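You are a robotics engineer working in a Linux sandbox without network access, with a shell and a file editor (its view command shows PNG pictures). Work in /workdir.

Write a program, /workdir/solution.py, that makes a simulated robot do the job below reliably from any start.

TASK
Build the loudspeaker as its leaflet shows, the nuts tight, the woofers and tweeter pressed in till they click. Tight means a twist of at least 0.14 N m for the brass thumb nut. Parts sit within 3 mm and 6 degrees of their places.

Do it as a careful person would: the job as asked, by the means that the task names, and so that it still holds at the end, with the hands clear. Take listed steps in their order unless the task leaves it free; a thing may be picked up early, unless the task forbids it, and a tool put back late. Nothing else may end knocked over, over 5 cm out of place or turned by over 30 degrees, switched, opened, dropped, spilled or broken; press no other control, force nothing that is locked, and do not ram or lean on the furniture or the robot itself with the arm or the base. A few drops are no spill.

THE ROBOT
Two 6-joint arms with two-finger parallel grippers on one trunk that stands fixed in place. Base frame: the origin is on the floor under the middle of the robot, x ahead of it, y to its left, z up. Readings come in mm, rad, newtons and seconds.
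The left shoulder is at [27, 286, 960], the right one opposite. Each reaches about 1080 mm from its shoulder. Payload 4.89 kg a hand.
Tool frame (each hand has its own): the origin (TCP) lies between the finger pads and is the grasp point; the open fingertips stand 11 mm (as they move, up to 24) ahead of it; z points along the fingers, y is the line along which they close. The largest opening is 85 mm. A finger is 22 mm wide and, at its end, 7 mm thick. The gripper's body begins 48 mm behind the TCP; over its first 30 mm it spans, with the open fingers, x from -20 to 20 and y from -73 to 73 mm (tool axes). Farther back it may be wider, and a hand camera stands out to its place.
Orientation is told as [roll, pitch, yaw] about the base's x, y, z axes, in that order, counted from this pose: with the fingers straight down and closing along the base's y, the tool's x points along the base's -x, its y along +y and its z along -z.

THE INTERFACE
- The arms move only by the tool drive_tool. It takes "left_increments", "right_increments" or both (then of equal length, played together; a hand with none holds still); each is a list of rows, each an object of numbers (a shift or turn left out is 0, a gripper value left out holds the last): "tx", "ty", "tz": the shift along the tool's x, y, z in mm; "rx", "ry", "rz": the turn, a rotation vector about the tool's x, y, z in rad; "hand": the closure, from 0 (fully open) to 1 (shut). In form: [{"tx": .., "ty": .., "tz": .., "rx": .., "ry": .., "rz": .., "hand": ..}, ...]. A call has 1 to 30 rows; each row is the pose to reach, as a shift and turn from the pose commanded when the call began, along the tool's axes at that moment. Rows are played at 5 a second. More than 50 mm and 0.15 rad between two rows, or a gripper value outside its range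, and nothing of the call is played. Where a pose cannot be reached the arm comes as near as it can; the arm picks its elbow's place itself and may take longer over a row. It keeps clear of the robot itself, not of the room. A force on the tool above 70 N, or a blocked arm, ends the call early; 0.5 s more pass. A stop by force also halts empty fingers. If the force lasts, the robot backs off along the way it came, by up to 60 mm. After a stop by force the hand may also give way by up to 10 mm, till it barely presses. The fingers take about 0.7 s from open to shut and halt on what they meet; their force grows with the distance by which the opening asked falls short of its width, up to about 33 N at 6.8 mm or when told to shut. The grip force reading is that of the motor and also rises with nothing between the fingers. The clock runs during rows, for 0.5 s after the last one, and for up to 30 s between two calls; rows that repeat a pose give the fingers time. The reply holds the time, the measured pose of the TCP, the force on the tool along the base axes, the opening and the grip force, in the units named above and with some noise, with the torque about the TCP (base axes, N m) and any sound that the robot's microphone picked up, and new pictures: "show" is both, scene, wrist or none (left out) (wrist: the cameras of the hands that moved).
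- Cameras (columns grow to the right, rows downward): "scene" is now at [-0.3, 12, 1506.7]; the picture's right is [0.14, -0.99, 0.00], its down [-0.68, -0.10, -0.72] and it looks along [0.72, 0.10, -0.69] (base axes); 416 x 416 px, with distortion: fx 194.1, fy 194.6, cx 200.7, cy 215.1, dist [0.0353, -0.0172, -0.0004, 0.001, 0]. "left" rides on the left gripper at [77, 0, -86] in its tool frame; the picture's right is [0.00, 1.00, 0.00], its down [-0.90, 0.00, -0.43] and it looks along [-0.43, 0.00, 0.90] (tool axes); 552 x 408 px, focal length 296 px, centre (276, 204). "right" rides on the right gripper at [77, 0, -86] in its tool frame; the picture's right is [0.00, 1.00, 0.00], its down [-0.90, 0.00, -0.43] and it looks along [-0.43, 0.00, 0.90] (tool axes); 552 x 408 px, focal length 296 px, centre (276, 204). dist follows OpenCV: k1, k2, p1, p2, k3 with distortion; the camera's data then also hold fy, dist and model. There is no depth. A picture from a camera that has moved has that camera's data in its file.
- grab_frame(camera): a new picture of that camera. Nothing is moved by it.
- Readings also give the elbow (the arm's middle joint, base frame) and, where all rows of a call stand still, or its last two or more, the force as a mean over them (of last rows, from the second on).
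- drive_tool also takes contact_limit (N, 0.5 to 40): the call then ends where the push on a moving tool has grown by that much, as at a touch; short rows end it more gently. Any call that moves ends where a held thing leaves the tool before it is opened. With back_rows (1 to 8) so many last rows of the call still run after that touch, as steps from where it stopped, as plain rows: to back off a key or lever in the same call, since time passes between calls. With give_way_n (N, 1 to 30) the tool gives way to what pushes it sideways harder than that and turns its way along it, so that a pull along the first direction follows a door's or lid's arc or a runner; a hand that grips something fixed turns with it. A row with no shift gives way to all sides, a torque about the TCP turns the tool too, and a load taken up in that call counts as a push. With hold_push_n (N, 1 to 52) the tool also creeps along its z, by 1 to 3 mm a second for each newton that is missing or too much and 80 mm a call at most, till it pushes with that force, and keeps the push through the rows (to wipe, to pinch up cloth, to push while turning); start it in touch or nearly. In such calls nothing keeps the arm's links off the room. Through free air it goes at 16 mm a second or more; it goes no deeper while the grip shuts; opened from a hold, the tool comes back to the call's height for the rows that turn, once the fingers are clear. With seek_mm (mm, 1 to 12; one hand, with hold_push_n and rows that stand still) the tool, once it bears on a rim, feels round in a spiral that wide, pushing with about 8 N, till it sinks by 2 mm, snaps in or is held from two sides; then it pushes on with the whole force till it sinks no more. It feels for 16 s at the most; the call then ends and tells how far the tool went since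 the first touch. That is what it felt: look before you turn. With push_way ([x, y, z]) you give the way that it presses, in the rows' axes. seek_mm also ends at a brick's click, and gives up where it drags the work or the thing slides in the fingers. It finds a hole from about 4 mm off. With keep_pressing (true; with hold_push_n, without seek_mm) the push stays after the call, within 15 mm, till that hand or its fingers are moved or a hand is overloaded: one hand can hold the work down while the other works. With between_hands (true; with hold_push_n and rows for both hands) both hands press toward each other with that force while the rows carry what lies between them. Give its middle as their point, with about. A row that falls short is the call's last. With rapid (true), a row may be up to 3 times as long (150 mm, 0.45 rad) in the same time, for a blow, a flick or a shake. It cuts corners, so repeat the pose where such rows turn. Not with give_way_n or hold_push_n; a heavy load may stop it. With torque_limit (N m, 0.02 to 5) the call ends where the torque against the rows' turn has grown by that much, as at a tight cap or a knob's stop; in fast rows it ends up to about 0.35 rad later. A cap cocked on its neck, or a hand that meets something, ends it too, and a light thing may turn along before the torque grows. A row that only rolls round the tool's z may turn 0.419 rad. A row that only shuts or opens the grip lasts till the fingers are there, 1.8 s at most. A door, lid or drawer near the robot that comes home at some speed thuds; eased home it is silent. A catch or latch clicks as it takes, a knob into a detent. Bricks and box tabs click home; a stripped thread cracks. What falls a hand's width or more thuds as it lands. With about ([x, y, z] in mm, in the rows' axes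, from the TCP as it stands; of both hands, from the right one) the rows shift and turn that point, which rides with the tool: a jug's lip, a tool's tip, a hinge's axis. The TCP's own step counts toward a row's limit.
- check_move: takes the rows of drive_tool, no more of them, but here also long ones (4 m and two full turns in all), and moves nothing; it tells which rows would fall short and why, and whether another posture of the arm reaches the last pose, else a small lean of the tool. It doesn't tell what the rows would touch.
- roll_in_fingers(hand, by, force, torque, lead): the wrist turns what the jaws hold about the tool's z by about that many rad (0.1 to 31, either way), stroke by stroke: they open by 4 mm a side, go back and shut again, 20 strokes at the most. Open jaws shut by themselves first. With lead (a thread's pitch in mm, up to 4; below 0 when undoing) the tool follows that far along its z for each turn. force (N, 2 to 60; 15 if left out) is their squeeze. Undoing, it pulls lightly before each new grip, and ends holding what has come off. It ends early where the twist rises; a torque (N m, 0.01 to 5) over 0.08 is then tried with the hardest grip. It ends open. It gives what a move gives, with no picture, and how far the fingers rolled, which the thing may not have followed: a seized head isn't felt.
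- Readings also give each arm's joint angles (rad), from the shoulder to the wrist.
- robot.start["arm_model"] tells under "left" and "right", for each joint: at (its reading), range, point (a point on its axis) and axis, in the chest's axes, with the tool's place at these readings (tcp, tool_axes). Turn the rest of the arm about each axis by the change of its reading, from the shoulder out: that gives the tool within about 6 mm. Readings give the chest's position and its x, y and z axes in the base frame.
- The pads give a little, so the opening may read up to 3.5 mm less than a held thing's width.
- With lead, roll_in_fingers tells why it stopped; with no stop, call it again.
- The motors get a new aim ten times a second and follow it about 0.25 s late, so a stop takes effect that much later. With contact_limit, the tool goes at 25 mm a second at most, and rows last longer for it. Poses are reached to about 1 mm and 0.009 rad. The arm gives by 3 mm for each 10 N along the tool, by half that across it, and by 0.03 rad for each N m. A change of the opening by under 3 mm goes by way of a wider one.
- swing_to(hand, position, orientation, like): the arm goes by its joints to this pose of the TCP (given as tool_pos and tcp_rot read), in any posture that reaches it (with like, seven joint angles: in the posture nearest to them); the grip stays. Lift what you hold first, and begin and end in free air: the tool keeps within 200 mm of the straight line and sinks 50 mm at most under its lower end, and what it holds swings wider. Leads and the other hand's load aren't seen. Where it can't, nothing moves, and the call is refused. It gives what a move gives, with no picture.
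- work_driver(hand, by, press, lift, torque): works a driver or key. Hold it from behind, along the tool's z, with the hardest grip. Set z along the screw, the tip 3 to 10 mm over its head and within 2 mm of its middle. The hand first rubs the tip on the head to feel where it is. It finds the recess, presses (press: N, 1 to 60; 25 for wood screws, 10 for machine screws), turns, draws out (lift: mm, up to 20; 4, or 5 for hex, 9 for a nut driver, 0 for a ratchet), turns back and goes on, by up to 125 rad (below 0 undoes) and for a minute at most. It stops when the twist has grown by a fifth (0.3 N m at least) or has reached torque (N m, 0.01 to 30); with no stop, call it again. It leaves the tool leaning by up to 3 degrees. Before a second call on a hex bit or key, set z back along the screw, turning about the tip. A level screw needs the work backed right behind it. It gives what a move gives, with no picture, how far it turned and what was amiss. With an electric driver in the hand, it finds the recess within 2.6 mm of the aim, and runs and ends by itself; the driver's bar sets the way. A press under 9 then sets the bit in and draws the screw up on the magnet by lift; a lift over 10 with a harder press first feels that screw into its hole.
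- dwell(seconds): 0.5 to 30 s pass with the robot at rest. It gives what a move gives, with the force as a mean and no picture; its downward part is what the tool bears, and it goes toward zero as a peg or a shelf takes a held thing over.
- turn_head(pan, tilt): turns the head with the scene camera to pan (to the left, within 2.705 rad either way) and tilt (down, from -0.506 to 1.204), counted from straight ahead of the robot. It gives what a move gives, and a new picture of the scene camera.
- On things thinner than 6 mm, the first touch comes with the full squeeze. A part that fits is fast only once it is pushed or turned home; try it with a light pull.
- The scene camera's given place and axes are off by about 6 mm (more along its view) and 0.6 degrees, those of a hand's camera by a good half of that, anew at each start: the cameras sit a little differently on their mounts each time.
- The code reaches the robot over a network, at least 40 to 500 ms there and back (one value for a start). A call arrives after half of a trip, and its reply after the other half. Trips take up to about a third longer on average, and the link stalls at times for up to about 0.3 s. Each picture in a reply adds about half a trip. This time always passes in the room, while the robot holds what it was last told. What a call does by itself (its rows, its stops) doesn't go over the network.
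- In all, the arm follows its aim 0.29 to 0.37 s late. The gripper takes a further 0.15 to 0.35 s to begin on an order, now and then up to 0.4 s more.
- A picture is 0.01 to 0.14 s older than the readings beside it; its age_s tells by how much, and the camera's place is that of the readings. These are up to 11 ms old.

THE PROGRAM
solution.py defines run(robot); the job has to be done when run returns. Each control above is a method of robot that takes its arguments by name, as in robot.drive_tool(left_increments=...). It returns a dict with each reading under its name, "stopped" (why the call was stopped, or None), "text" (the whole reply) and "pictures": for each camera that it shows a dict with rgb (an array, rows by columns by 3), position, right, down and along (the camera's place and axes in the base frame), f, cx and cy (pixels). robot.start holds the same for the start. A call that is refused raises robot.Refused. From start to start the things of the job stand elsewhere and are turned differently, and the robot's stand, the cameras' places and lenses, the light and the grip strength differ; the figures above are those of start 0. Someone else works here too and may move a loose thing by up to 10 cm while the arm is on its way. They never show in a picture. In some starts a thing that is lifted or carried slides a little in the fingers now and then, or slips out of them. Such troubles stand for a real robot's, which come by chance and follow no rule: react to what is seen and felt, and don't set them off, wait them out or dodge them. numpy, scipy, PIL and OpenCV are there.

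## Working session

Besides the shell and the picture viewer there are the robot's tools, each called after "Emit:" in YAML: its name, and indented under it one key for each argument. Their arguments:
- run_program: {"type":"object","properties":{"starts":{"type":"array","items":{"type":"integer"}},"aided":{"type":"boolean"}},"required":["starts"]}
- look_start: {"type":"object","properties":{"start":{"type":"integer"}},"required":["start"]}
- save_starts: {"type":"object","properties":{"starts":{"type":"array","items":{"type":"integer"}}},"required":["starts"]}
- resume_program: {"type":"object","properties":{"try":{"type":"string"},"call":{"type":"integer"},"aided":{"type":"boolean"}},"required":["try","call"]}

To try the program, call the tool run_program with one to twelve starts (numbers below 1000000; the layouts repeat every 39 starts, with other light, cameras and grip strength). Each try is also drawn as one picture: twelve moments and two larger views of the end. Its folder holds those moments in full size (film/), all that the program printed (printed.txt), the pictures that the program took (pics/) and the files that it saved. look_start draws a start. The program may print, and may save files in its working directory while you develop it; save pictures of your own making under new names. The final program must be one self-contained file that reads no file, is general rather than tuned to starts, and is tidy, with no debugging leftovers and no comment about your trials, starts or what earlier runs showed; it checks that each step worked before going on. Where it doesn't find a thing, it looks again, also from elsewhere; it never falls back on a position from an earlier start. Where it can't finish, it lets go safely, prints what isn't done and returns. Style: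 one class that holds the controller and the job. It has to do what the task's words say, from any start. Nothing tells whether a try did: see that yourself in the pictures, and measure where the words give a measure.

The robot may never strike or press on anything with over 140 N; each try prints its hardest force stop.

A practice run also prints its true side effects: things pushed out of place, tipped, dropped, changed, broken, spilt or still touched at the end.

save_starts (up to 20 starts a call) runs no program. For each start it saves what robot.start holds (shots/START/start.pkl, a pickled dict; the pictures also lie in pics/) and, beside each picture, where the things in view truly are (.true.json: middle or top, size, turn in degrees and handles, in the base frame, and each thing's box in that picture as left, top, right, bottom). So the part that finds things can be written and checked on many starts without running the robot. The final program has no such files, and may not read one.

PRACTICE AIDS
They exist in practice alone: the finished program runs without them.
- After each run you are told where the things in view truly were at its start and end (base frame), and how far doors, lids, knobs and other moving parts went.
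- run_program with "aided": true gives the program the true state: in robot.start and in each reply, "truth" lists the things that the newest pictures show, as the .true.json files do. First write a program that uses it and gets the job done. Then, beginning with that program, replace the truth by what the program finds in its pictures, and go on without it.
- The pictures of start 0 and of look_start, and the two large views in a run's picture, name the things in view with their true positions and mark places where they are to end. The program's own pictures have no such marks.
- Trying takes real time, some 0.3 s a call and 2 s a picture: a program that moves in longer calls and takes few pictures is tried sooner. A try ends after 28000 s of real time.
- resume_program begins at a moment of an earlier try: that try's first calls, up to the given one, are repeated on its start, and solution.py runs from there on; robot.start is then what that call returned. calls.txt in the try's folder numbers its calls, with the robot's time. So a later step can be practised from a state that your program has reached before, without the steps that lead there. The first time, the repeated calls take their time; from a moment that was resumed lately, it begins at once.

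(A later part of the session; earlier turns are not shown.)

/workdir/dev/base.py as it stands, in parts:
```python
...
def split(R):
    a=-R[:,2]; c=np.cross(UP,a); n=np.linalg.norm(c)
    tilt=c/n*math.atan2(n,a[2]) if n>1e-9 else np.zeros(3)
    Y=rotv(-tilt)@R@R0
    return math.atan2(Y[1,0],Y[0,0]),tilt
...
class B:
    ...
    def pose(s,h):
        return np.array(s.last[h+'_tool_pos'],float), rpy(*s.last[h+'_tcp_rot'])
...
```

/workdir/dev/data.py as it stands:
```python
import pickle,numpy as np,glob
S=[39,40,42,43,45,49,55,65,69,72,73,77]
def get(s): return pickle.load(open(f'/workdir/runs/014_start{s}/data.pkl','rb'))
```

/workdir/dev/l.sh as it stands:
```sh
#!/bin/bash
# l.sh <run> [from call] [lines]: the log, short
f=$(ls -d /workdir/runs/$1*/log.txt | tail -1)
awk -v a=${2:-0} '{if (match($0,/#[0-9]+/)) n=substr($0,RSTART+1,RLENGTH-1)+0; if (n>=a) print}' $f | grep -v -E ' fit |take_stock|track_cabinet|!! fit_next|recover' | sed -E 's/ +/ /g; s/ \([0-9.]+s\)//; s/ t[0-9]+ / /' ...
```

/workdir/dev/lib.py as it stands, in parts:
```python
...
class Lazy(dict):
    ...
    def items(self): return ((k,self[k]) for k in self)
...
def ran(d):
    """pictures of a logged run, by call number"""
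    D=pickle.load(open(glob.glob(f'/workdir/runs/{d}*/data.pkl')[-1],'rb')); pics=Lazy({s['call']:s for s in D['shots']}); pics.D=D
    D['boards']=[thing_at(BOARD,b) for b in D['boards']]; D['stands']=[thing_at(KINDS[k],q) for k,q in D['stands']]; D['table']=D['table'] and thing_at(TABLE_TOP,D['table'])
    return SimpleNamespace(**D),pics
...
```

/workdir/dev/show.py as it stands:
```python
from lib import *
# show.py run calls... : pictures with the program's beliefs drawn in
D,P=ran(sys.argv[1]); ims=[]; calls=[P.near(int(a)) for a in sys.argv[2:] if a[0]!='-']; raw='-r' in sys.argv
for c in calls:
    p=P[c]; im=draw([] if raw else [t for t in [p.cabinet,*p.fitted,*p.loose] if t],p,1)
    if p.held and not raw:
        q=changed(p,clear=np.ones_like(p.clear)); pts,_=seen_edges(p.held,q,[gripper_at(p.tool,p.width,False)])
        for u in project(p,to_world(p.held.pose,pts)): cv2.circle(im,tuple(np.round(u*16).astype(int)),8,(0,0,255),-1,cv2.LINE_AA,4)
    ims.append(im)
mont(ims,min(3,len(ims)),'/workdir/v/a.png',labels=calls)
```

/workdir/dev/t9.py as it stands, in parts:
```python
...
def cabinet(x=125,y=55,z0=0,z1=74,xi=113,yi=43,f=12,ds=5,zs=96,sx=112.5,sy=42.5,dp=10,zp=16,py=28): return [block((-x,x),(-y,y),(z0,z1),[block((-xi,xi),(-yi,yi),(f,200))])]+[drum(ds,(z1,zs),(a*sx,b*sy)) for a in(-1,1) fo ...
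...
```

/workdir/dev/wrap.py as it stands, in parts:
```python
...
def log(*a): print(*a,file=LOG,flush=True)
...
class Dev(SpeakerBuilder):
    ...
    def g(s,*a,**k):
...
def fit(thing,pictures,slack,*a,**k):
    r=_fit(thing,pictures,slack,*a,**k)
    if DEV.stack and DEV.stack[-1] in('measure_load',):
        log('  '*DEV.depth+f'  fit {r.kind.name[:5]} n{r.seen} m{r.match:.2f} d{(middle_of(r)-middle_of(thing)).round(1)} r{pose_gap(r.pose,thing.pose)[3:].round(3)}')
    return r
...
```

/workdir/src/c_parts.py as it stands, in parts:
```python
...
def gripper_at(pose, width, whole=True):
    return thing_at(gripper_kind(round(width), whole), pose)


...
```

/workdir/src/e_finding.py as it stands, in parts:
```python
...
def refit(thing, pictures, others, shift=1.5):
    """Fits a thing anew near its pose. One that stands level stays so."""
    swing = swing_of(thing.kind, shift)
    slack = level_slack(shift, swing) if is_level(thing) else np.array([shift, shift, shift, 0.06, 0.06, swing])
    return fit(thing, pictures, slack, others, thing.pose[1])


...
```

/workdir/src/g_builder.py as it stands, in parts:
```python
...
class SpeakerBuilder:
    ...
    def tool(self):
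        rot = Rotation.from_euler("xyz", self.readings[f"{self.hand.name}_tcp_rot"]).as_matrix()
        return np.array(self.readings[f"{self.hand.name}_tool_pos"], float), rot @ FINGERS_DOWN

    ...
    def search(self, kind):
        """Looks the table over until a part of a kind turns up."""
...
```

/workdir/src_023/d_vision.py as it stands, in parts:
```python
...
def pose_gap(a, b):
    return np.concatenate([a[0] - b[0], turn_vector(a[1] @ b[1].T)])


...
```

View /workdir/v/a.png

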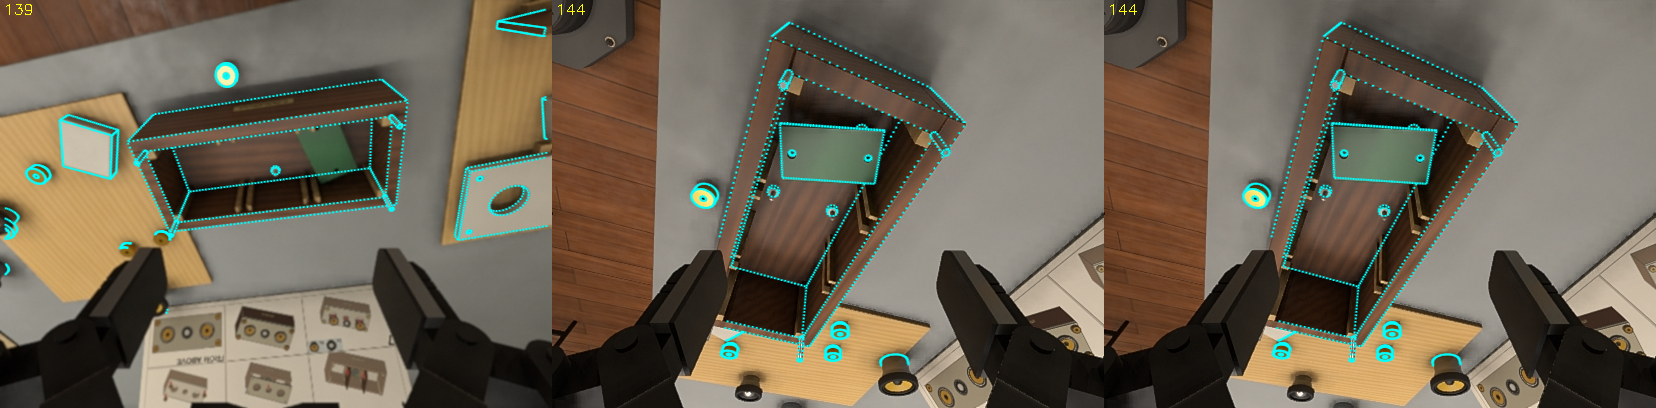

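```bash
cd /workdir; cat src/b_solids.py src/d_vision.py
```

```text
# ---------------------------------------------------------------- solids

def block(x, y, z, hollows=(), drawn=True):
    """A box, given by its three ranges. Its edges are looked for in pictures if it is drawn."""
    ranges = np.sort(np.array([x, y, z], float), axis=1)
    return SimpleNamespace(round=False, axes=[0, 1, 2], middle=ranges.mean(1), half=np.ptp(ranges, axis=1) / 2,
                           hollows=hollows, drawn=drawn)


def drum(diameter, z, at=(0.0, 0.0), hollows=(), drawn=True, axes=(0, 1, 2)):
    """A cylinder. Its own x, y and z run along the given axes of the thing."""
    solid = block(*[(c - diameter / 2, c + diameter / 2) for c in at], z, hollows, drawn)
    solid.round, solid.axes = True, list(axes)
    return solid


def ring(diameter, z):
    """A circle that is only seen."""
    return drum(diameter, (z, z))


def solid_distance(solid, points):
    """Signed distance of points from a solid."""
    off = np.abs(points[..., solid.axes] - solid.middle)
    if solid.round:
        off = np.stack([np.hypot(off[..., 0], off[..., 1]), off[..., 2]], -1) - solid.half[1:]
    else:
        off = off - solid.half
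    distance = np.linalg.norm(np.maximum(off, 0.0), axis=-1) + np.minimum(off.max(-1), 0.0)
    for hollow in solid.hollows:
        distance = np.maximum(distance, -solid_distance(hollow, points))
    return distance


def ray_span(solid, points, ways):
    """Where rays enter and leave a solid, hollows aside."""
    start, way = points[:, solid.axes] - solid.middle, ways[:, solid.axes] + 1e-9
    a, b = (-solid.half - start) / way, (solid.half - start) / way
    enter, leave = np.minimum(a, b).max(1), np.maximum(a, b).min(1)
    if solid.round:
        square = (way[:, :2] ** 2).sum(1)
        nearest = -(start[:, :2] * way[:, :2]).sum(1) / square
        chord = np.sqrt(np.maximum(nearest ** 2 - ((start[:, :2] ** 2).sum(1) - solid.half[0] ** 2) / square, 0.0))
        enter, leave = np.maximum(enter, nearest - chord), np.minimum(leave, nearest + chord)
    return np.maximum(enter, 0.0), leave


def hidden(solids, points, eye):
    """Which points the solids hide from the eye."""
    ways = eye - points
    ways /= np.linalg.norm(ways, axis=1, keepdims=True)
    blocked = np.zeros(len(points), bool)
    for solid in solids:
        enter, leave = ray_span(solid, points, ways)
        through = leave - enter
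        for hollow in solid.hollows:
            a, b = ray_span(hollow, points, ways)
            through -= np.maximum(np.minimum(b, leave) - np.maximum(a, enter), 0.0)
        blocked |= through > 0.3
    return blocked


def solid_edges(solid, eye, spacing, parent=None):
    """Points on the edges of a solid and its hollows, with their tangents, outlines for this eye included."""
    half, middle = solid.half, solid.middle
    low, high = middle[2] - half[2], middle[2] + half[2]
    if parent is not None:
        centre, reach = parent.middle[solid.axes[2]], parent.half[solid.axes[2]]
        low, high = max(low, centre - reach), min(high, centre + reach)
    lines, edges = [], []
    if solid.round:
        angles = np.linspace(0, 2 * math.pi, max(10, round(2 * math.pi * half[0] / spacing)), endpoint=False)
        outward = np.stack([np.cos(angles), np.sin(angles), 0 * angles], 1)
        edges = [(half[0] * outward + [*middle[:2], z], np.cross(UP, outward)) for z in {low, high}]
        off = (eye[solid.axes] - middle)[:2]
        if parent is None and norm(off) > half[0]:
            for side in (-1, 1):
                angle = math.atan2(off[1], off[0]) + side * math.acos(half[0] / norm(off))
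                foot = middle[:2] + half[0] * np.array([math.cos(angle), math.sin(angle)])
                lines.append(([*foot, low], [*foot, high]))
    else:
        feet = middle[:2] + half[:2] * np.array([[1, 1], [-1, 1], [-1, -1], [1, -1]])
        for a, b in zip(feet, np.roll(feet, 1, 0)):
            lines += [([*a, low], [*b, low]), ([*a, high], [*b, high]), ([*a, low], [*a, high])]
    for a, b in np.unique(np.reshape(lines, (-1, 2, 3)), axis=0):
        count = round(norm(b - a) / spacing)
        shares = (np.arange(count)[:, None] + 0.5) / max(count, 1)
        edges.append((a + shares * (b - a), np.tile(unit(b - a), (count, 1))))
    back = np.argsort(solid.axes)
    edges = [(points[:, back], tangents[:, back]) for points, tangents in edges]
    return edges + [edge for hollow in solid.hollows if hollow.drawn
                    for edge in solid_edges(hollow, eye, spacing, solid)]


def finger_solids(width):
    """Palm and fingers at an opening, in the tool's frame."""
    tip, inner = tip_length(width), width / 2
    solids = [block((-20, 20), (-38, 38), (-80, -48))]
    for side in SIDES:
        solids += [block((-11, 11), (side * inner, side * (inner + 7)), (tip - 38, tip)),
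                   block((-8, 8), (side * (inner + 7), side * (inner + 14.5)), (tip - 38, tip - 5)),
                   block((-19, 19), (side * (inner - 1), side * (inner + 31)), (-58, tip - 40))]
    return solids


def hand_solids():
    """Knuckles, body, wrist, camera and plug, in the tool's frame."""
    return [block((-19, 19), (-70, 70), (-95, -56)), drum(76, (-170, -80)), drum(100, (-300, -170)),
            block((30, 92), (-15, 15), (-118, -85)), block((-56, 0), (-25, 25), (-122, -84))]


# ---------------------------------------------------------------- fitting things to pictures

def camera_of(picture):
    """The camera's pose, with what is known of the way it sits on its mount."""
    mount = picture.hand.mount
    return compose(picture.tool, (CAMERA_AT + CAMERA_AXES @ mount[:3], CAMERA_AXES @ turn(mount[3:])))


def project(picture, points):
    local = to_local(camera_of(picture), points)
    return local[..., :2] / np.maximum(local[..., 2:], 1.0) * picture.focal + picture.centre


def in_frame(picture, pixels, margin):
    return np.all((pixels > margin) & (pixels < np.array(picture.smooth.shape[1::-1]) - 1 - margin), axis=-1)


def sample(image, pixels):
    pixels = pixels.astype(np.float32)
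    return cv2.remap(image, pixels[..., 0], pixels[..., 1], cv2.INTER_LINEAR, borderMode=cv2.BORDER_REPLICATE)


def picture_of(shot, hand, tool, width):
    """A hand camera's picture. Its mask, clear, leaves out the fingers."""
    picture = SimpleNamespace(hand=hand, tool=tool, focal=shot["f"], centre=np.array([shot["cx"], shot["cy"]]) - 0.5,
                              smooth=cv2.GaussianBlur(shot["rgb"].astype(np.float32), (0, 0), 0.6))
    picture.clear = np.ones(picture.smooth.shape[:2], np.float32)
    for solid in finger_solids(width):
        corners = solid.middle + (solid.half + 1.5) * np.array(list(itertools.product(SIDES, repeat=3)))
        blank_out(picture.clear, picture, to_world(tool, corners))
    return picture


def blank_out(mask, picture, points):
    """Clears the pixels of a mask that the hull of some points covers."""
    points = points[to_local(camera_of(picture), points)[:, 2] > 15]
    if len(points):
        outline = cv2.convexHull(project(picture, points).round().astype(np.int32))
        cv2.fillConvexPoly(mask, outline, 0.0)
        cv2.polylines(mask, [outline], True, 0.0, 4)


def changed(picture, **changes):
    return SimpleNamespace(**{**vars(picture), **changes})


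def seen_edges(thing, picture, others=()):
    """Points and tangents, in its own frame, of the edges of a thing that a picture should show."""
    eye = camera_of(picture)[0]
    own_eye = to_local(thing.pose, eye)
    edges = [edge for solid in thing.kind.solids if solid.drawn for edge in solid_edges(solid, own_eye, thing.kind.spacing)]
    points, tangents = (np.concatenate(part) for part in zip(*edges))
    world = to_world(thing.pose, points)
    pixels = project(picture, world)
    seen = in_frame(picture, pixels, 5) & (sample(picture.clear, pixels[None])[0] > 0.99)
    if seen.any():
        seen &= ~hidden(thing.kind.solids, points, own_eye)
        for other in others:
            seen &= ~hidden(other.kind.solids, to_local(other.pose, world), to_local(other.pose, eye))
    return points[seen], tangents[seen]


def match_edges(pose, picture, edges, reach):
    """Looks across each edge point, within reach pixels, for a step in colour.

    Gives how far off the step lies, how clear it is, and how the point's pixel moves across
    the edge with a shift and turn of the thing, and of the camera.
    """
    camera = camera_of(picture)
    world = to_world(pose, edges[0])
    local, tangents = to_local(camera, world), edges[1] @ pose[1].T @ camera[1]
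    flat = local[:, :2] / local[:, 2:]
    along = tangents[:, :2] - flat * tangents[:, 2:]
    along /= np.linalg.norm(along, axis=1, keepdims=True) + 1e-9
    across = along[:, ::-1] * [1, -1]
    steps = np.arange(-reach - 1.0, reach + 1.01, 0.5)
    line = (flat * picture.focal + picture.centre)[:, None] + steps[:, None] * across[:, None]
    colours = sum(sample(picture.smooth, line + side * along[:, None]) for side in (-1.2, 0.0, 1.2)) / 3
    slope = np.linalg.norm(colours[:, 2:] - colours[:, :-2], axis=-1)
    before, peak, after = slope[:, :-2], slope[:, 1:-1], slope[:, 2:]
    contrast = peak / (colours[:, 2:-2].mean(-1) + 40.0)
    clarity = np.where((peak >= before) & (peak > after), contrast ** 2 / (contrast ** 2 + 0.06 ** 2), 0.0)
    pick = np.arange(len(peak)), (clarity * np.sqrt(np.sqrt(contrast)) * np.exp(-(steps[2:-2] / reach) ** 2)).argmax(1)
    offset = steps[2:-2][pick[1]] + 0.25 * (after - before)[pick] / np.maximum((2 * peak - before - after)[pick], 1e-6)
    gradient = picture.focal / local[:, 2:] * np.column_stack([across, -(across * flat).sum(1)])
    push = gradient @ camera[1].T
    return SimpleNamespace(offset=np.clip(offset, -reach, reach), clarity=clarity[pick], profile=clarity,
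                           by_thing=np.hstack([push, np.cross(world - pose[0], push)]),
                           by_camera=-np.hstack([gradient, np.cross(local, gradient)]))


def weights_of(match, reach):
    return match.clarity / (1 + (match.offset / (0.25 * reach)) ** 2) ** 2


def moved(pose, step):
    return pose[0] + step[:3], turn(step[3:]) @ pose[1]


def pose_gap(a, b):
    return np.concatenate([a[0] - b[0], turn_vector(a[1] @ b[1].T)])


def views_of(thing, pictures, others):
    views = [(picture, seen_edges(thing, picture, others)) for picture in pictures]
    return [(picture, edges) for picture, edges in views if len(edges[0]) > 3]


def sweep(pose, views, spread, reach=30):
    """Tries many poses around one, and gives that whose edges meet most steps in colour."""
    matches = [match_edges(pose, picture, edges, reach) for picture, edges in views]
    profile = np.vstack([match.profile for match in matches]).astype(np.float32)
    rates = np.vstack([match.by_thing for match in matches])
    some = slice(None, None, 1 + len(rates) // 500)
    profile, rates = profile[some], rates[some]
    trials = np.random.default_rng(0).standard_normal((2000, 6)) @ spread.T
    best = np.zeros((1, 6))
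    for scale, blur in ((1.0, 5.0), (0.35, 3.0), (0.12, 2.0)):
        soft = np.minimum(cv2.GaussianBlur(profile, (31, 1), blur) * blur * 2.5, 1.0)
        steps = np.resize(best, trials.shape) + scale * trials
        places = np.clip(2 * (steps @ rates.T + reach) + 0.5, 0, soft.shape[1] - 1).astype(int)
        best = steps[np.argsort(-soft[np.arange(len(soft)), places].sum(1))[:20]]
    return moved(pose, best[0])


def fit(thing, pictures, slack, others=(), axes=np.eye(3), reaches=(3, 3, 2, 2), wide=True):
    """The thing, moved so that its edges lie on those of the pictures.

    slack tells how far it may well shift and turn along the given axes. The result carries seen,
    the number of edge points in view, match, the share of them that was found, and score, which grows with both.
    """
    spread = np.kron(np.eye(2), axes) * slack
    stiffness = np.linalg.inv(spread @ spread.T)
    result = thing_at(thing.kind, thing.pose)
    views = views_of(result, pictures, others)
    if views and wide:
        result.pose = sweep(result.pose, views, spread)
        views = views_of(result, pictures, others)
    for reach in reaches:
        normal, pull = stiffness.copy(), -stiffness @ pose_gap(result.pose, thing.pose)
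        for picture, edges in views:
            match = match_edges(result.pose, picture, edges, reach)
            weighted = match.by_thing.T * weights_of(match, reach)
            normal += weighted @ match.by_thing
            pull += weighted @ match.offset
        result.pose = moved(result.pose, np.linalg.solve(normal, pull))
    if views:
        matches = [match_edges(result.pose, picture, edges, 1.5) for picture, edges in views]
        found = np.concatenate([match.clarity * np.exp(-(match.offset / 1.1) ** 2) for match in matches])
        result.seen = len(found)
        result.match = found.sum() / (len(found) + 12)
        result.score = (found - 0.3).sum() * thing.kind.spacing
    return result


def calibrate(sightings, hands, reaches):
    """Adjusts the cameras' mounts and the things' poses together, by the things' edges.

    Each sighting is a thing, how far it may shift and turn, and its views.
    """
    things = [thing for thing, _, _ in sightings]
    slack = np.concatenate([MOUNT_SLACK, MOUNT_SLACK] + [slack for _, slack, _ in sightings])
    total = np.concatenate([hand.mount for hand in hands] + [np.zeros(6 * len(things))])
    for reach in reaches:
        normal, pull = np.diag(slack ** -2.0), -total / slack ** 2
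        for index, (thing, _, views) in enumerate(sightings):
            for picture, edges in views:
                match = match_edges(thing.pose, picture, edges, reach)
                columns = np.concatenate([6 * (picture.hand is hands[1]) + np.arange(6), 12 + 6 * index + np.arange(6)])
                rates = np.hstack([match.by_camera, match.by_thing])
                weighted = rates.T * weights_of(match, reach)
                normal[np.ix_(columns, columns)] += weighted @ rates
                pull[columns] += weighted @ match.offset
        step = np.linalg.solve(normal, pull)
        total += step
        for hand, change in zip(hands, step.reshape(-1, 6)):
            hand.mount += change
        for thing, change in zip(things, step.reshape(-1, 6)[2:]):
            thing.pose = moved(thing.pose, change)
```

```bash
cd /workdir; grep -n -A22 'fit_next baffle' runs/031_start99/log.txt | cut -c1-260 | sed -E 's/ +/ /g' | head -40; echo; dev/l.sh 031_start102 208 28
```

```text
119:#184 t429 fit_next baffle
120- #184 t429 pick baffl[822.5 348.9 764.4] y92.4 T0.0 m0.84 
121- #188 inspect -> baffl[820.8 348.6 764.4] y92.3 T0.0 m0.85 (0.8s)
122- #195 pick -> True left w38.2 [821.7 315.7 804.3] y3 T0 (1.0s)
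123- #195 t453 insert (0, 0, 74)
124- #197 track_cabinet -> cabin[723.2 40. 788. ] y139.2 T0.0 m0.57 (0.0s)
125- fit baffl n224 m0.20 d[-0.1 -0.1 0.3] r[-0. -0. -0.]
126- fit baffl n226 m0.67 d[-0.8 -1.1 -0.1] r[-0. -0. -0.]
127- fit baffl n228 m0.68 d[-0.8 -1.1 3.8] r[-0. -0. -0.]
128- fit baffl n225 m0.68 d[-0.8 -1.1 7.9] r[-0. -0. -0.]
129- fit baffl n255 m0.41 d[ 1.2 1.4 -0.2] r[ 0.15 -0.13 -0. ]
130- #197 measure_load -> baffl[753.9 79.4 918. ] y139.1 T0.1 m0.00 (0.1s)
131- #231 lower -> False stops [21.9 21.9 22. 22.1 22. 20.9 21.8 21.8 21.8 22. 22. 22.1 22.6 21.4 22.2 22.1 22.1 22.5 20.9 22.5 22. 22.8 22.1 22. 21.8 22.7 21.6 22. 22.1 23. 22.3 21.5] end [ 1.7 -2.2 38.3] (0.2s)
132- #231 !! insert: the baffle does not go into its seat
133- #231 !! fit_next: the baffle does not go into its seat
134-#231 t528 recover
135- #232 t529 set_down
136- fit baffl n224 m0.34 d[-0.3 -0.4 -0.2] r[ 0. -0. 0.]
137- fit baffl n226 m0.71 d[-0.8 -1.1 -0. ] r[-0. 0. -0.]
138- fit baffl n223 m0.71 d[-0.8 -1.1 4. ] r[-0. 0. -0.]
139- fit baffl n225 m0.71 d[-0.8 -1.1 8. ] r[-0. 0. -0.]
140- fit baffl n258 m0.45 d[ 1.3 1.5 -0.4] r[ 0.16 -0.14 -0. ]
141- #234 measure_load -> baffl[723.7 41.4 869.6] y139.5 T0.1 m0.00 (0.2s)
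--
143:#243 t553 fit_next baffle
144- #243 t553 pick baffl[822.5 348.9 764.4] y92.4 T0.0 m0.00 
145- #247 inspect -> baffl[822.1 351.1 764.4] y92.6 T0.0 m0.83 (0.7s)
146- #254 pick -> True left w38.0 [822.1 319.4 804.6] y3 T0 (0.9s)
147- #254 t576 insert (0, 0, 74)
148- #256 track_cabinet -> cabin[723.7 40.5 788. ] y139.0 T0.0 m0.57 (0.0s)
149- fit baffl n224 m0.62 d[-0.4 -0.6 -0.1] r[-0. -0. -0.]
150- fit baffl n225 m0.70 d[-0.6 -0.8 -0.1] r[-0. -0. -0.]
151- fit baffl n228 m0.70 d[-0.6 -0.8 3.9] r[-0. -0. -0.]
152- fit baffl n223 m0.69 d[-0.6 -0.8 7.9] r[-0. -0. -0.]
153- fit baffl n261 m0.43 d[ 1.7 1.9 -1.2] r[ 0.17 -0.15 0. ]
154- #256 measure_load -> baffl[755.4 75.6 917.3] y139.1 T0.4 m0.00 (0.2s)
155- #260 lower -> True stops [22.1 22.1 0.8] end [ 1.2 -1.5 0.8] (0.0s)
156- #262 t595 press_home baffl[723.7 40.5 818.4] y139.0 T0.0 m0.00
157- #265 touch_top -> proud 1.1 (0.0s)
158-#266 t603 fit_next thumb nut

 #209 view_inside -> dampi m0.64 off[0.3 0.1 0. ] y0.3 vs truth
#209 fit_next brace
 #209 pick brace[740.9 370.7 777.9] y-2.2 T0.0 m0.67 
 #217 !! inspect: the brace is not where it was
 #217 !! pick: the brace is not where it was
#222 fit_next brace
 #222 pick brace[740.5 370.5 778. ] y177.8 T0.0 m0.61 
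 #226 inspect -> brace[740.9 370.8 778. ] y-2.0 T0.0 m0.72
 #233 pick -> True left w6.0 [742.1 369.9 831.9] y88 T0
 #233 insert (36, 0, 12.0)
 #235 measure_load -> brace[836.4 130.7 880.3] y-102.2 T0.1 m0.00
 #239 lower -> True stops [40. -0.2] end [ 0.1 -0.4 -0.2]
 #241 press_home brace[838.7 131.3 782. ] y77.9 T0.0 m0.00
 #246 touch_top -> proud -0.1
#247 fit_next brace
 #247 pick brace[746.1 511. 777.9] y-2.0 T0.0 m0.64 
 #252 inspect -> brace[746.9 510.6 778. ] y-2.0 T0.0 m0.71
 #259 pick -> True left w6.0 [746.9 509.1 832.2] y88 T0
 #259 insert (-36, 0, 12.0)
 #261 measure_load -> brace[821.9 59.8 878.5] y-102.2 T0.1 m0.00
 #264 lower -> True stops [58. 57.9] end [ 2.2 0.1 57.9]
 #266 press_home brace[823.6 60.8 782. ] y77.9 T0.0 m0.00
 #270 touch_top -> proud 54.7
 #274 touch_top -> proud 54.6
 #277 touch_top -> proud 54.1
 #282 touch_top -> proud -0.2
#283 adjust (-74.7, 0, 12.0)
 #286 view_inside -> dampi m0.71 off[-0.6 0.2 0. ] y0.4 vs truth
```

```bash
cd /workdir; cat > dev/ends.py <<'E'
import sys,glob,re,numpy as np,collections
R=collections.defaultdict(list)
for a in sys.argv[1:]:
  for f in sorted(glob.glob(f'/workdir/runs/{a}*/log.txt')):
    for l in open(f):
        l=l.strip()
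        if m:=re.search(r'fit_next (\w+)$|fit_next (\w+) \w+$',l): kind=(m[1] or m[2])[:3]
        if m:=re.search(r'lower -> True stops \[(.*?)\] end \[(.*?)\]',l):
            st=np.array(m[1].split(),float); e=np.array(m[2].split(),float); R[kind].append((len(st),*e))
for k,v in R.items():
    v=np.array(v); print(k,len(v),'n',np.percentile(v[:,0],[50,90,100]),'xy mean',v[:,1:3].mean(0).round(1),'sd',v[:,1:3].std(0).round(1),'z',np.sort(v[:,3])[[0,1,len(v)//2,-4,-3,-2,-1]])
E
python dev/ends.py 031; python dev/ends.py 023
```

```text
cro 11 n [1. 3. 5.] xy mean [0.2 0.1] sd [0.4 0.4] z [-0.1 -0.   0.1  0.1  0.1  0.3  1.1]
dam 22 n [1. 1. 2.] xy mean [-0.  -0.2] sd [0.5 0.4] z [-0.6 -0.4  0.1  0.9  1.2  1.5  5.9]
bra 22 n [2. 3. 4.] xy mean [-0.2 -0.1] sd [1.1 0.5] z [-0.3 -0.2 -0.   0.2  0.2 57.9 58.1]
baf 11 n [ 3.  9. 12.] xy mean [ 0.4 -0. ] sd [0.5 0.8] z [0.6 0.8 1.1 1.3 2.  2.  4.2]
thu 41 n [2. 5. 9.] xy mean [-0.1  0.2] sd [0.5 0.8] z [4.  5.1 5.7 6.4 7.4 7.8 9. ]
twe 10 n [1. 2. 2.] xy mean [0.2 0.1] sd [0.4 0.4] z [-1.1 -0.8  0.4  0.5  0.6  5.7  6.4]
woo 20 n [1. 2. 2.] xy mean [-0.  0.] sd [0.3 0.3] z [-1.9 -1.1  0.2  1.4  2.4  4.1  4.8]
cro 11 n [1. 2. 5.] xy mean [-0.  -0.2] sd [0.4 0.5] z [-0.3 -0.1 -0.   0.1  0.1  0.1  0.1]
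dam 22 n [1. 1. 1.] xy mean [-0.1 -0.2] sd [0.4 0.4] z [-0.3 -0.3  0.2  0.6  0.6  1.1  1.2]
bra 22 n [2.  3.9 7. ] xy mean [ 0.1 -0. ] sd [0.6 0.6] z [-0.2 -0.1  0.1  0.2  0.2  0.4 54.5]
baf 11 n [ 3.  8. 11.] xy mean [0.  0.2] sd [0.5 1.1] z [-1.   0.9  1.   1.1  1.2  1.5  1.7]
thu 36 n [ 2.   4.5 11. ] xy mean [0.1 0.4] sd [0.4 0.5] z [4.6 5.1 5.8 6.3 6.5 6.6 7.8]
twe 9 n [1. 2. 2.] xy mean [0. 0.] sd [0.4 0.5] z [-0.9 -0.8  0.4  0.4  0.6  0.7  0.9]
woo 18 n [1. 1. 1.] xy mean [-0.1  0. ] sd [0.3 0.3] z [-0.9 -0.7  0.1  0.2  0.3  0.3  2.2]
```

```bash
cd /workdir; cat > dev/ends2.py <<'E'
import sys,glob,re,numpy as np,collections
np.set_printoptions(precision=1,suppress=True,linewidth=200)
R=collections.defaultdict(list)
for a in sys.argv[1:]:
  for f in sorted(glob.glob(f'/workdir/runs/{a}*/log.txt')):
    fits=[]
    for l in open(f):
        l=l.strip()
        if m:=re.search(r'fit_next (\w+)$|fit_next (\w+) \w+$',l): kind=(m[1] or m[2])[:3]
        if m:=re.search(r'track_cabinet -> cabin\[(.*?)\] y(\S+)',l): yaw=np.radians(float(m[2]))
        if m:=re.search(r'^fit \w+ n(\d+) m(\S+) d\[(.*?)\] r\[(.*?)\]',l): fits.append((float(m[2]),np.array(m[3].split(),float),np.array(m[4].split(),float)))
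        if m:=re.search(r'lower -> (\w+) stops \[(.*?)\] end \[(.*?)\]',l):
            st=np.array(m[2].split(),float); e=np.array(m[3].split(),float); still,(mm,d,r)=fits[-5],fits[-4]
            c,s=np.cos(yaw),np.sin(yaw); dd=-np.array([c*d[0]+s*d[1],-s*d[0]+c*d[1]])
            R[kind].append((len(st),*e[:2],*dd,still[0],mm))
            if kind=='baf': print(f[14:26],len(st),'end',e,'-d',dd,still[0],mm)
for k,v in R.items():
    v=np.array(v); print(k,len(v),'rms end',np.sqrt((v[:,1:3]**2).mean(0)).round(2),'rms d',np.sqrt((v[:,3:5]**2).mean(0)).round(2),'rms end-d',np.sqrt(((v[:,1:3]-v[:,3:5])**2).mean(0)).round(2),v[:,5:].mean(0).round(2)*100)
E
python dev/ends2.py 031
```

```text
031_start100 2 end [-0.3 -0.8  0.6] -d [-0.1  0.5] 0.67 0.67
031_start101 5 end [0.1 0.7 0.8] -d [0.1 0.7] 0.72 0.72
031_start102 3 end [-0.4 -0.7  1. ] -d [0.1 0.1] 0.59 0.67
031_start103 4 end [0.7 0.6 2. ] -d [0.1 0.2] 0.65 0.65
031_start92/ 3 end [0.3 0.1 0.9] -d [ 0.1 -0.6] 0.58 0.64
031_start93/ 2 end [0.3 0.1 4.2] -d [ 0. -1.] 0.18 0.51
031_start94/ 2 end [1.  0.  1.1] -d [0.1 0. ] 0.68 0.69
031_start95/ 4 end [-0.1  1.3  2. ] -d [0.1 0.6] 0.72 0.72
031_start96/ 9 end [1.1 0.4 1.3] -d [0.  0.7] 0.68 0.71
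031_start98/ 12 end [ 0.  -0.7  1.1] -d [ 0.1 -1.2] 0.32 0.65
031_start99/ 32 end [ 1.7 -2.2 38.3] -d [ 0.1 -1.4] 0.2 0.67
031_start99/ 3 end [ 1.2 -1.5  0.8] -d [ 0.1 -1. ] 0.62 0.7
cro 11 rms end [0.5 0.5] rms d [0.  0.5] rms end-d [0.5 0.5] [59. 60.]
dam 22 rms end [0.5 0.4] rms d [0.3 0.3] rms end-d [0.6 0.4] [51. 54.]
bra 22 rms end [1.1 0.5] rms d [0.1 0.6] rms end-d [1.1 0.6] [67. 68.]
baf 12 rms end [0.8 1. ] rms d [0.1 0.8] rms end-d [0.7 0.7] [55. 67.]
thu 41 rms end [0.5 0.8] rms d [0.2 0.6] rms end-d [0.6 0.8] [65. 68.]
twe 10 rms end [0.4 0.4] rms d [0.1 0.3] rms end-d [0.5 0.5] [54. 55.]
woo 20 rms end [0.3 0.3] rms d [0.5 0.2] rms end-d [0.6 0.3] [63. 63.]
```

```bash
cd /workdir/dev; export OMP_NUM_THREADS=1; cat > x.py <<'E'
from lib import *
for r in range(92,104):
    D,P=ran(f'031_start{r}')
    for rec in D.shots:
        if rec['load'] and rec['load'][0]=='baffle' and 'insert' in rec['where']:
            p=P[rec['call']]; held=p.held; tool=p.tool; cab=refit(p.cabinet,[p],p.fitted+p.loose,3.0)
            p.clear[:]=1; f=[gripper_at(tool,rec['load'][2],False)]
            s=fit(held,[p],[2.5,1.0,2.5,0.003,0.1,0.015],f,tool[1]); g=pose_gap(s.pose,held.pose)
            print(r,rec['call'],'m %.2f'%s.match,'d',(g[:3]@held.pose[1]).round(1),'yaw mm %.1f'%(g[5]*120),'cab',cab.seen,round(cab.match,2),(pose_gap(cab.pose,p.cabinet.pose)[:2]@cab.pose[1][:2,:2]).round(1),round(pose_gap(cab.pose,p.cabinet.pose)[5]*120,1))
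E
timeout 500 python x.py; python show.py 031_start99 197 256
```

```text
92 242 m 0.76 d [-0.7  0.5  0.1] yaw mm 0.1 cab 327 0.56 [0.4 0. ] -0.0
93 228 m 0.50 d [ 0.9  1.2 -4.8] yaw mm 0.8 cab 346 0.62 [ 0.1 -0.2] -0.1
94 234 m 0.78 d [-0.6 -0.   0.1] yaw mm 0.1 cab 311 0.63 [-0.4  0.1] 0.3
95 236 m 0.80 d [-0.6 -0.6  0.1] yaw mm 0.0 cab 344 0.7 [-0.1 -0. ] -0.0
96 286 m 0.75 d [-0.5 -0.8  0.2] yaw mm 0.0 cab 346 0.65 [-0.2  0.2] 0.1
98 240 m 0.72 d [-0.5  1.1  0.4] yaw mm -0.1 cab 337 0.59 [-0.1  0.4] -0.2
99 197 m 0.74 d [-0.6  1.3 -0.3] yaw mm -0.0 cab 353 0.68 [-0.  1.] -0.1
99 256 m 0.76 d [-0.5  1.  -0.2] yaw mm -0.1 cab 348 0.67 [-0.6 -0.2] -0.3
100 235 m 0.78 d [ 0.6 -0.6 -0.1] yaw mm -0.2 cab 351 0.64 [-0.4  0. ] 0.1
101 239 m 0.77 d [-0.6 -0.7 -0.1] yaw mm 0.1 cab 334 0.71 [-1.2  0.2] -0.3
102 302 m 0.74 d [-0.6 -0.2  0.4] yaw mm 0.1 cab 344 0.51 [0.1 0.1] -0.0
103 213 m 0.75 d [-0.6 -0.3 -0.2] yaw mm -0.1 cab 354 0.62 [-0.9  0.1] 0.0
```

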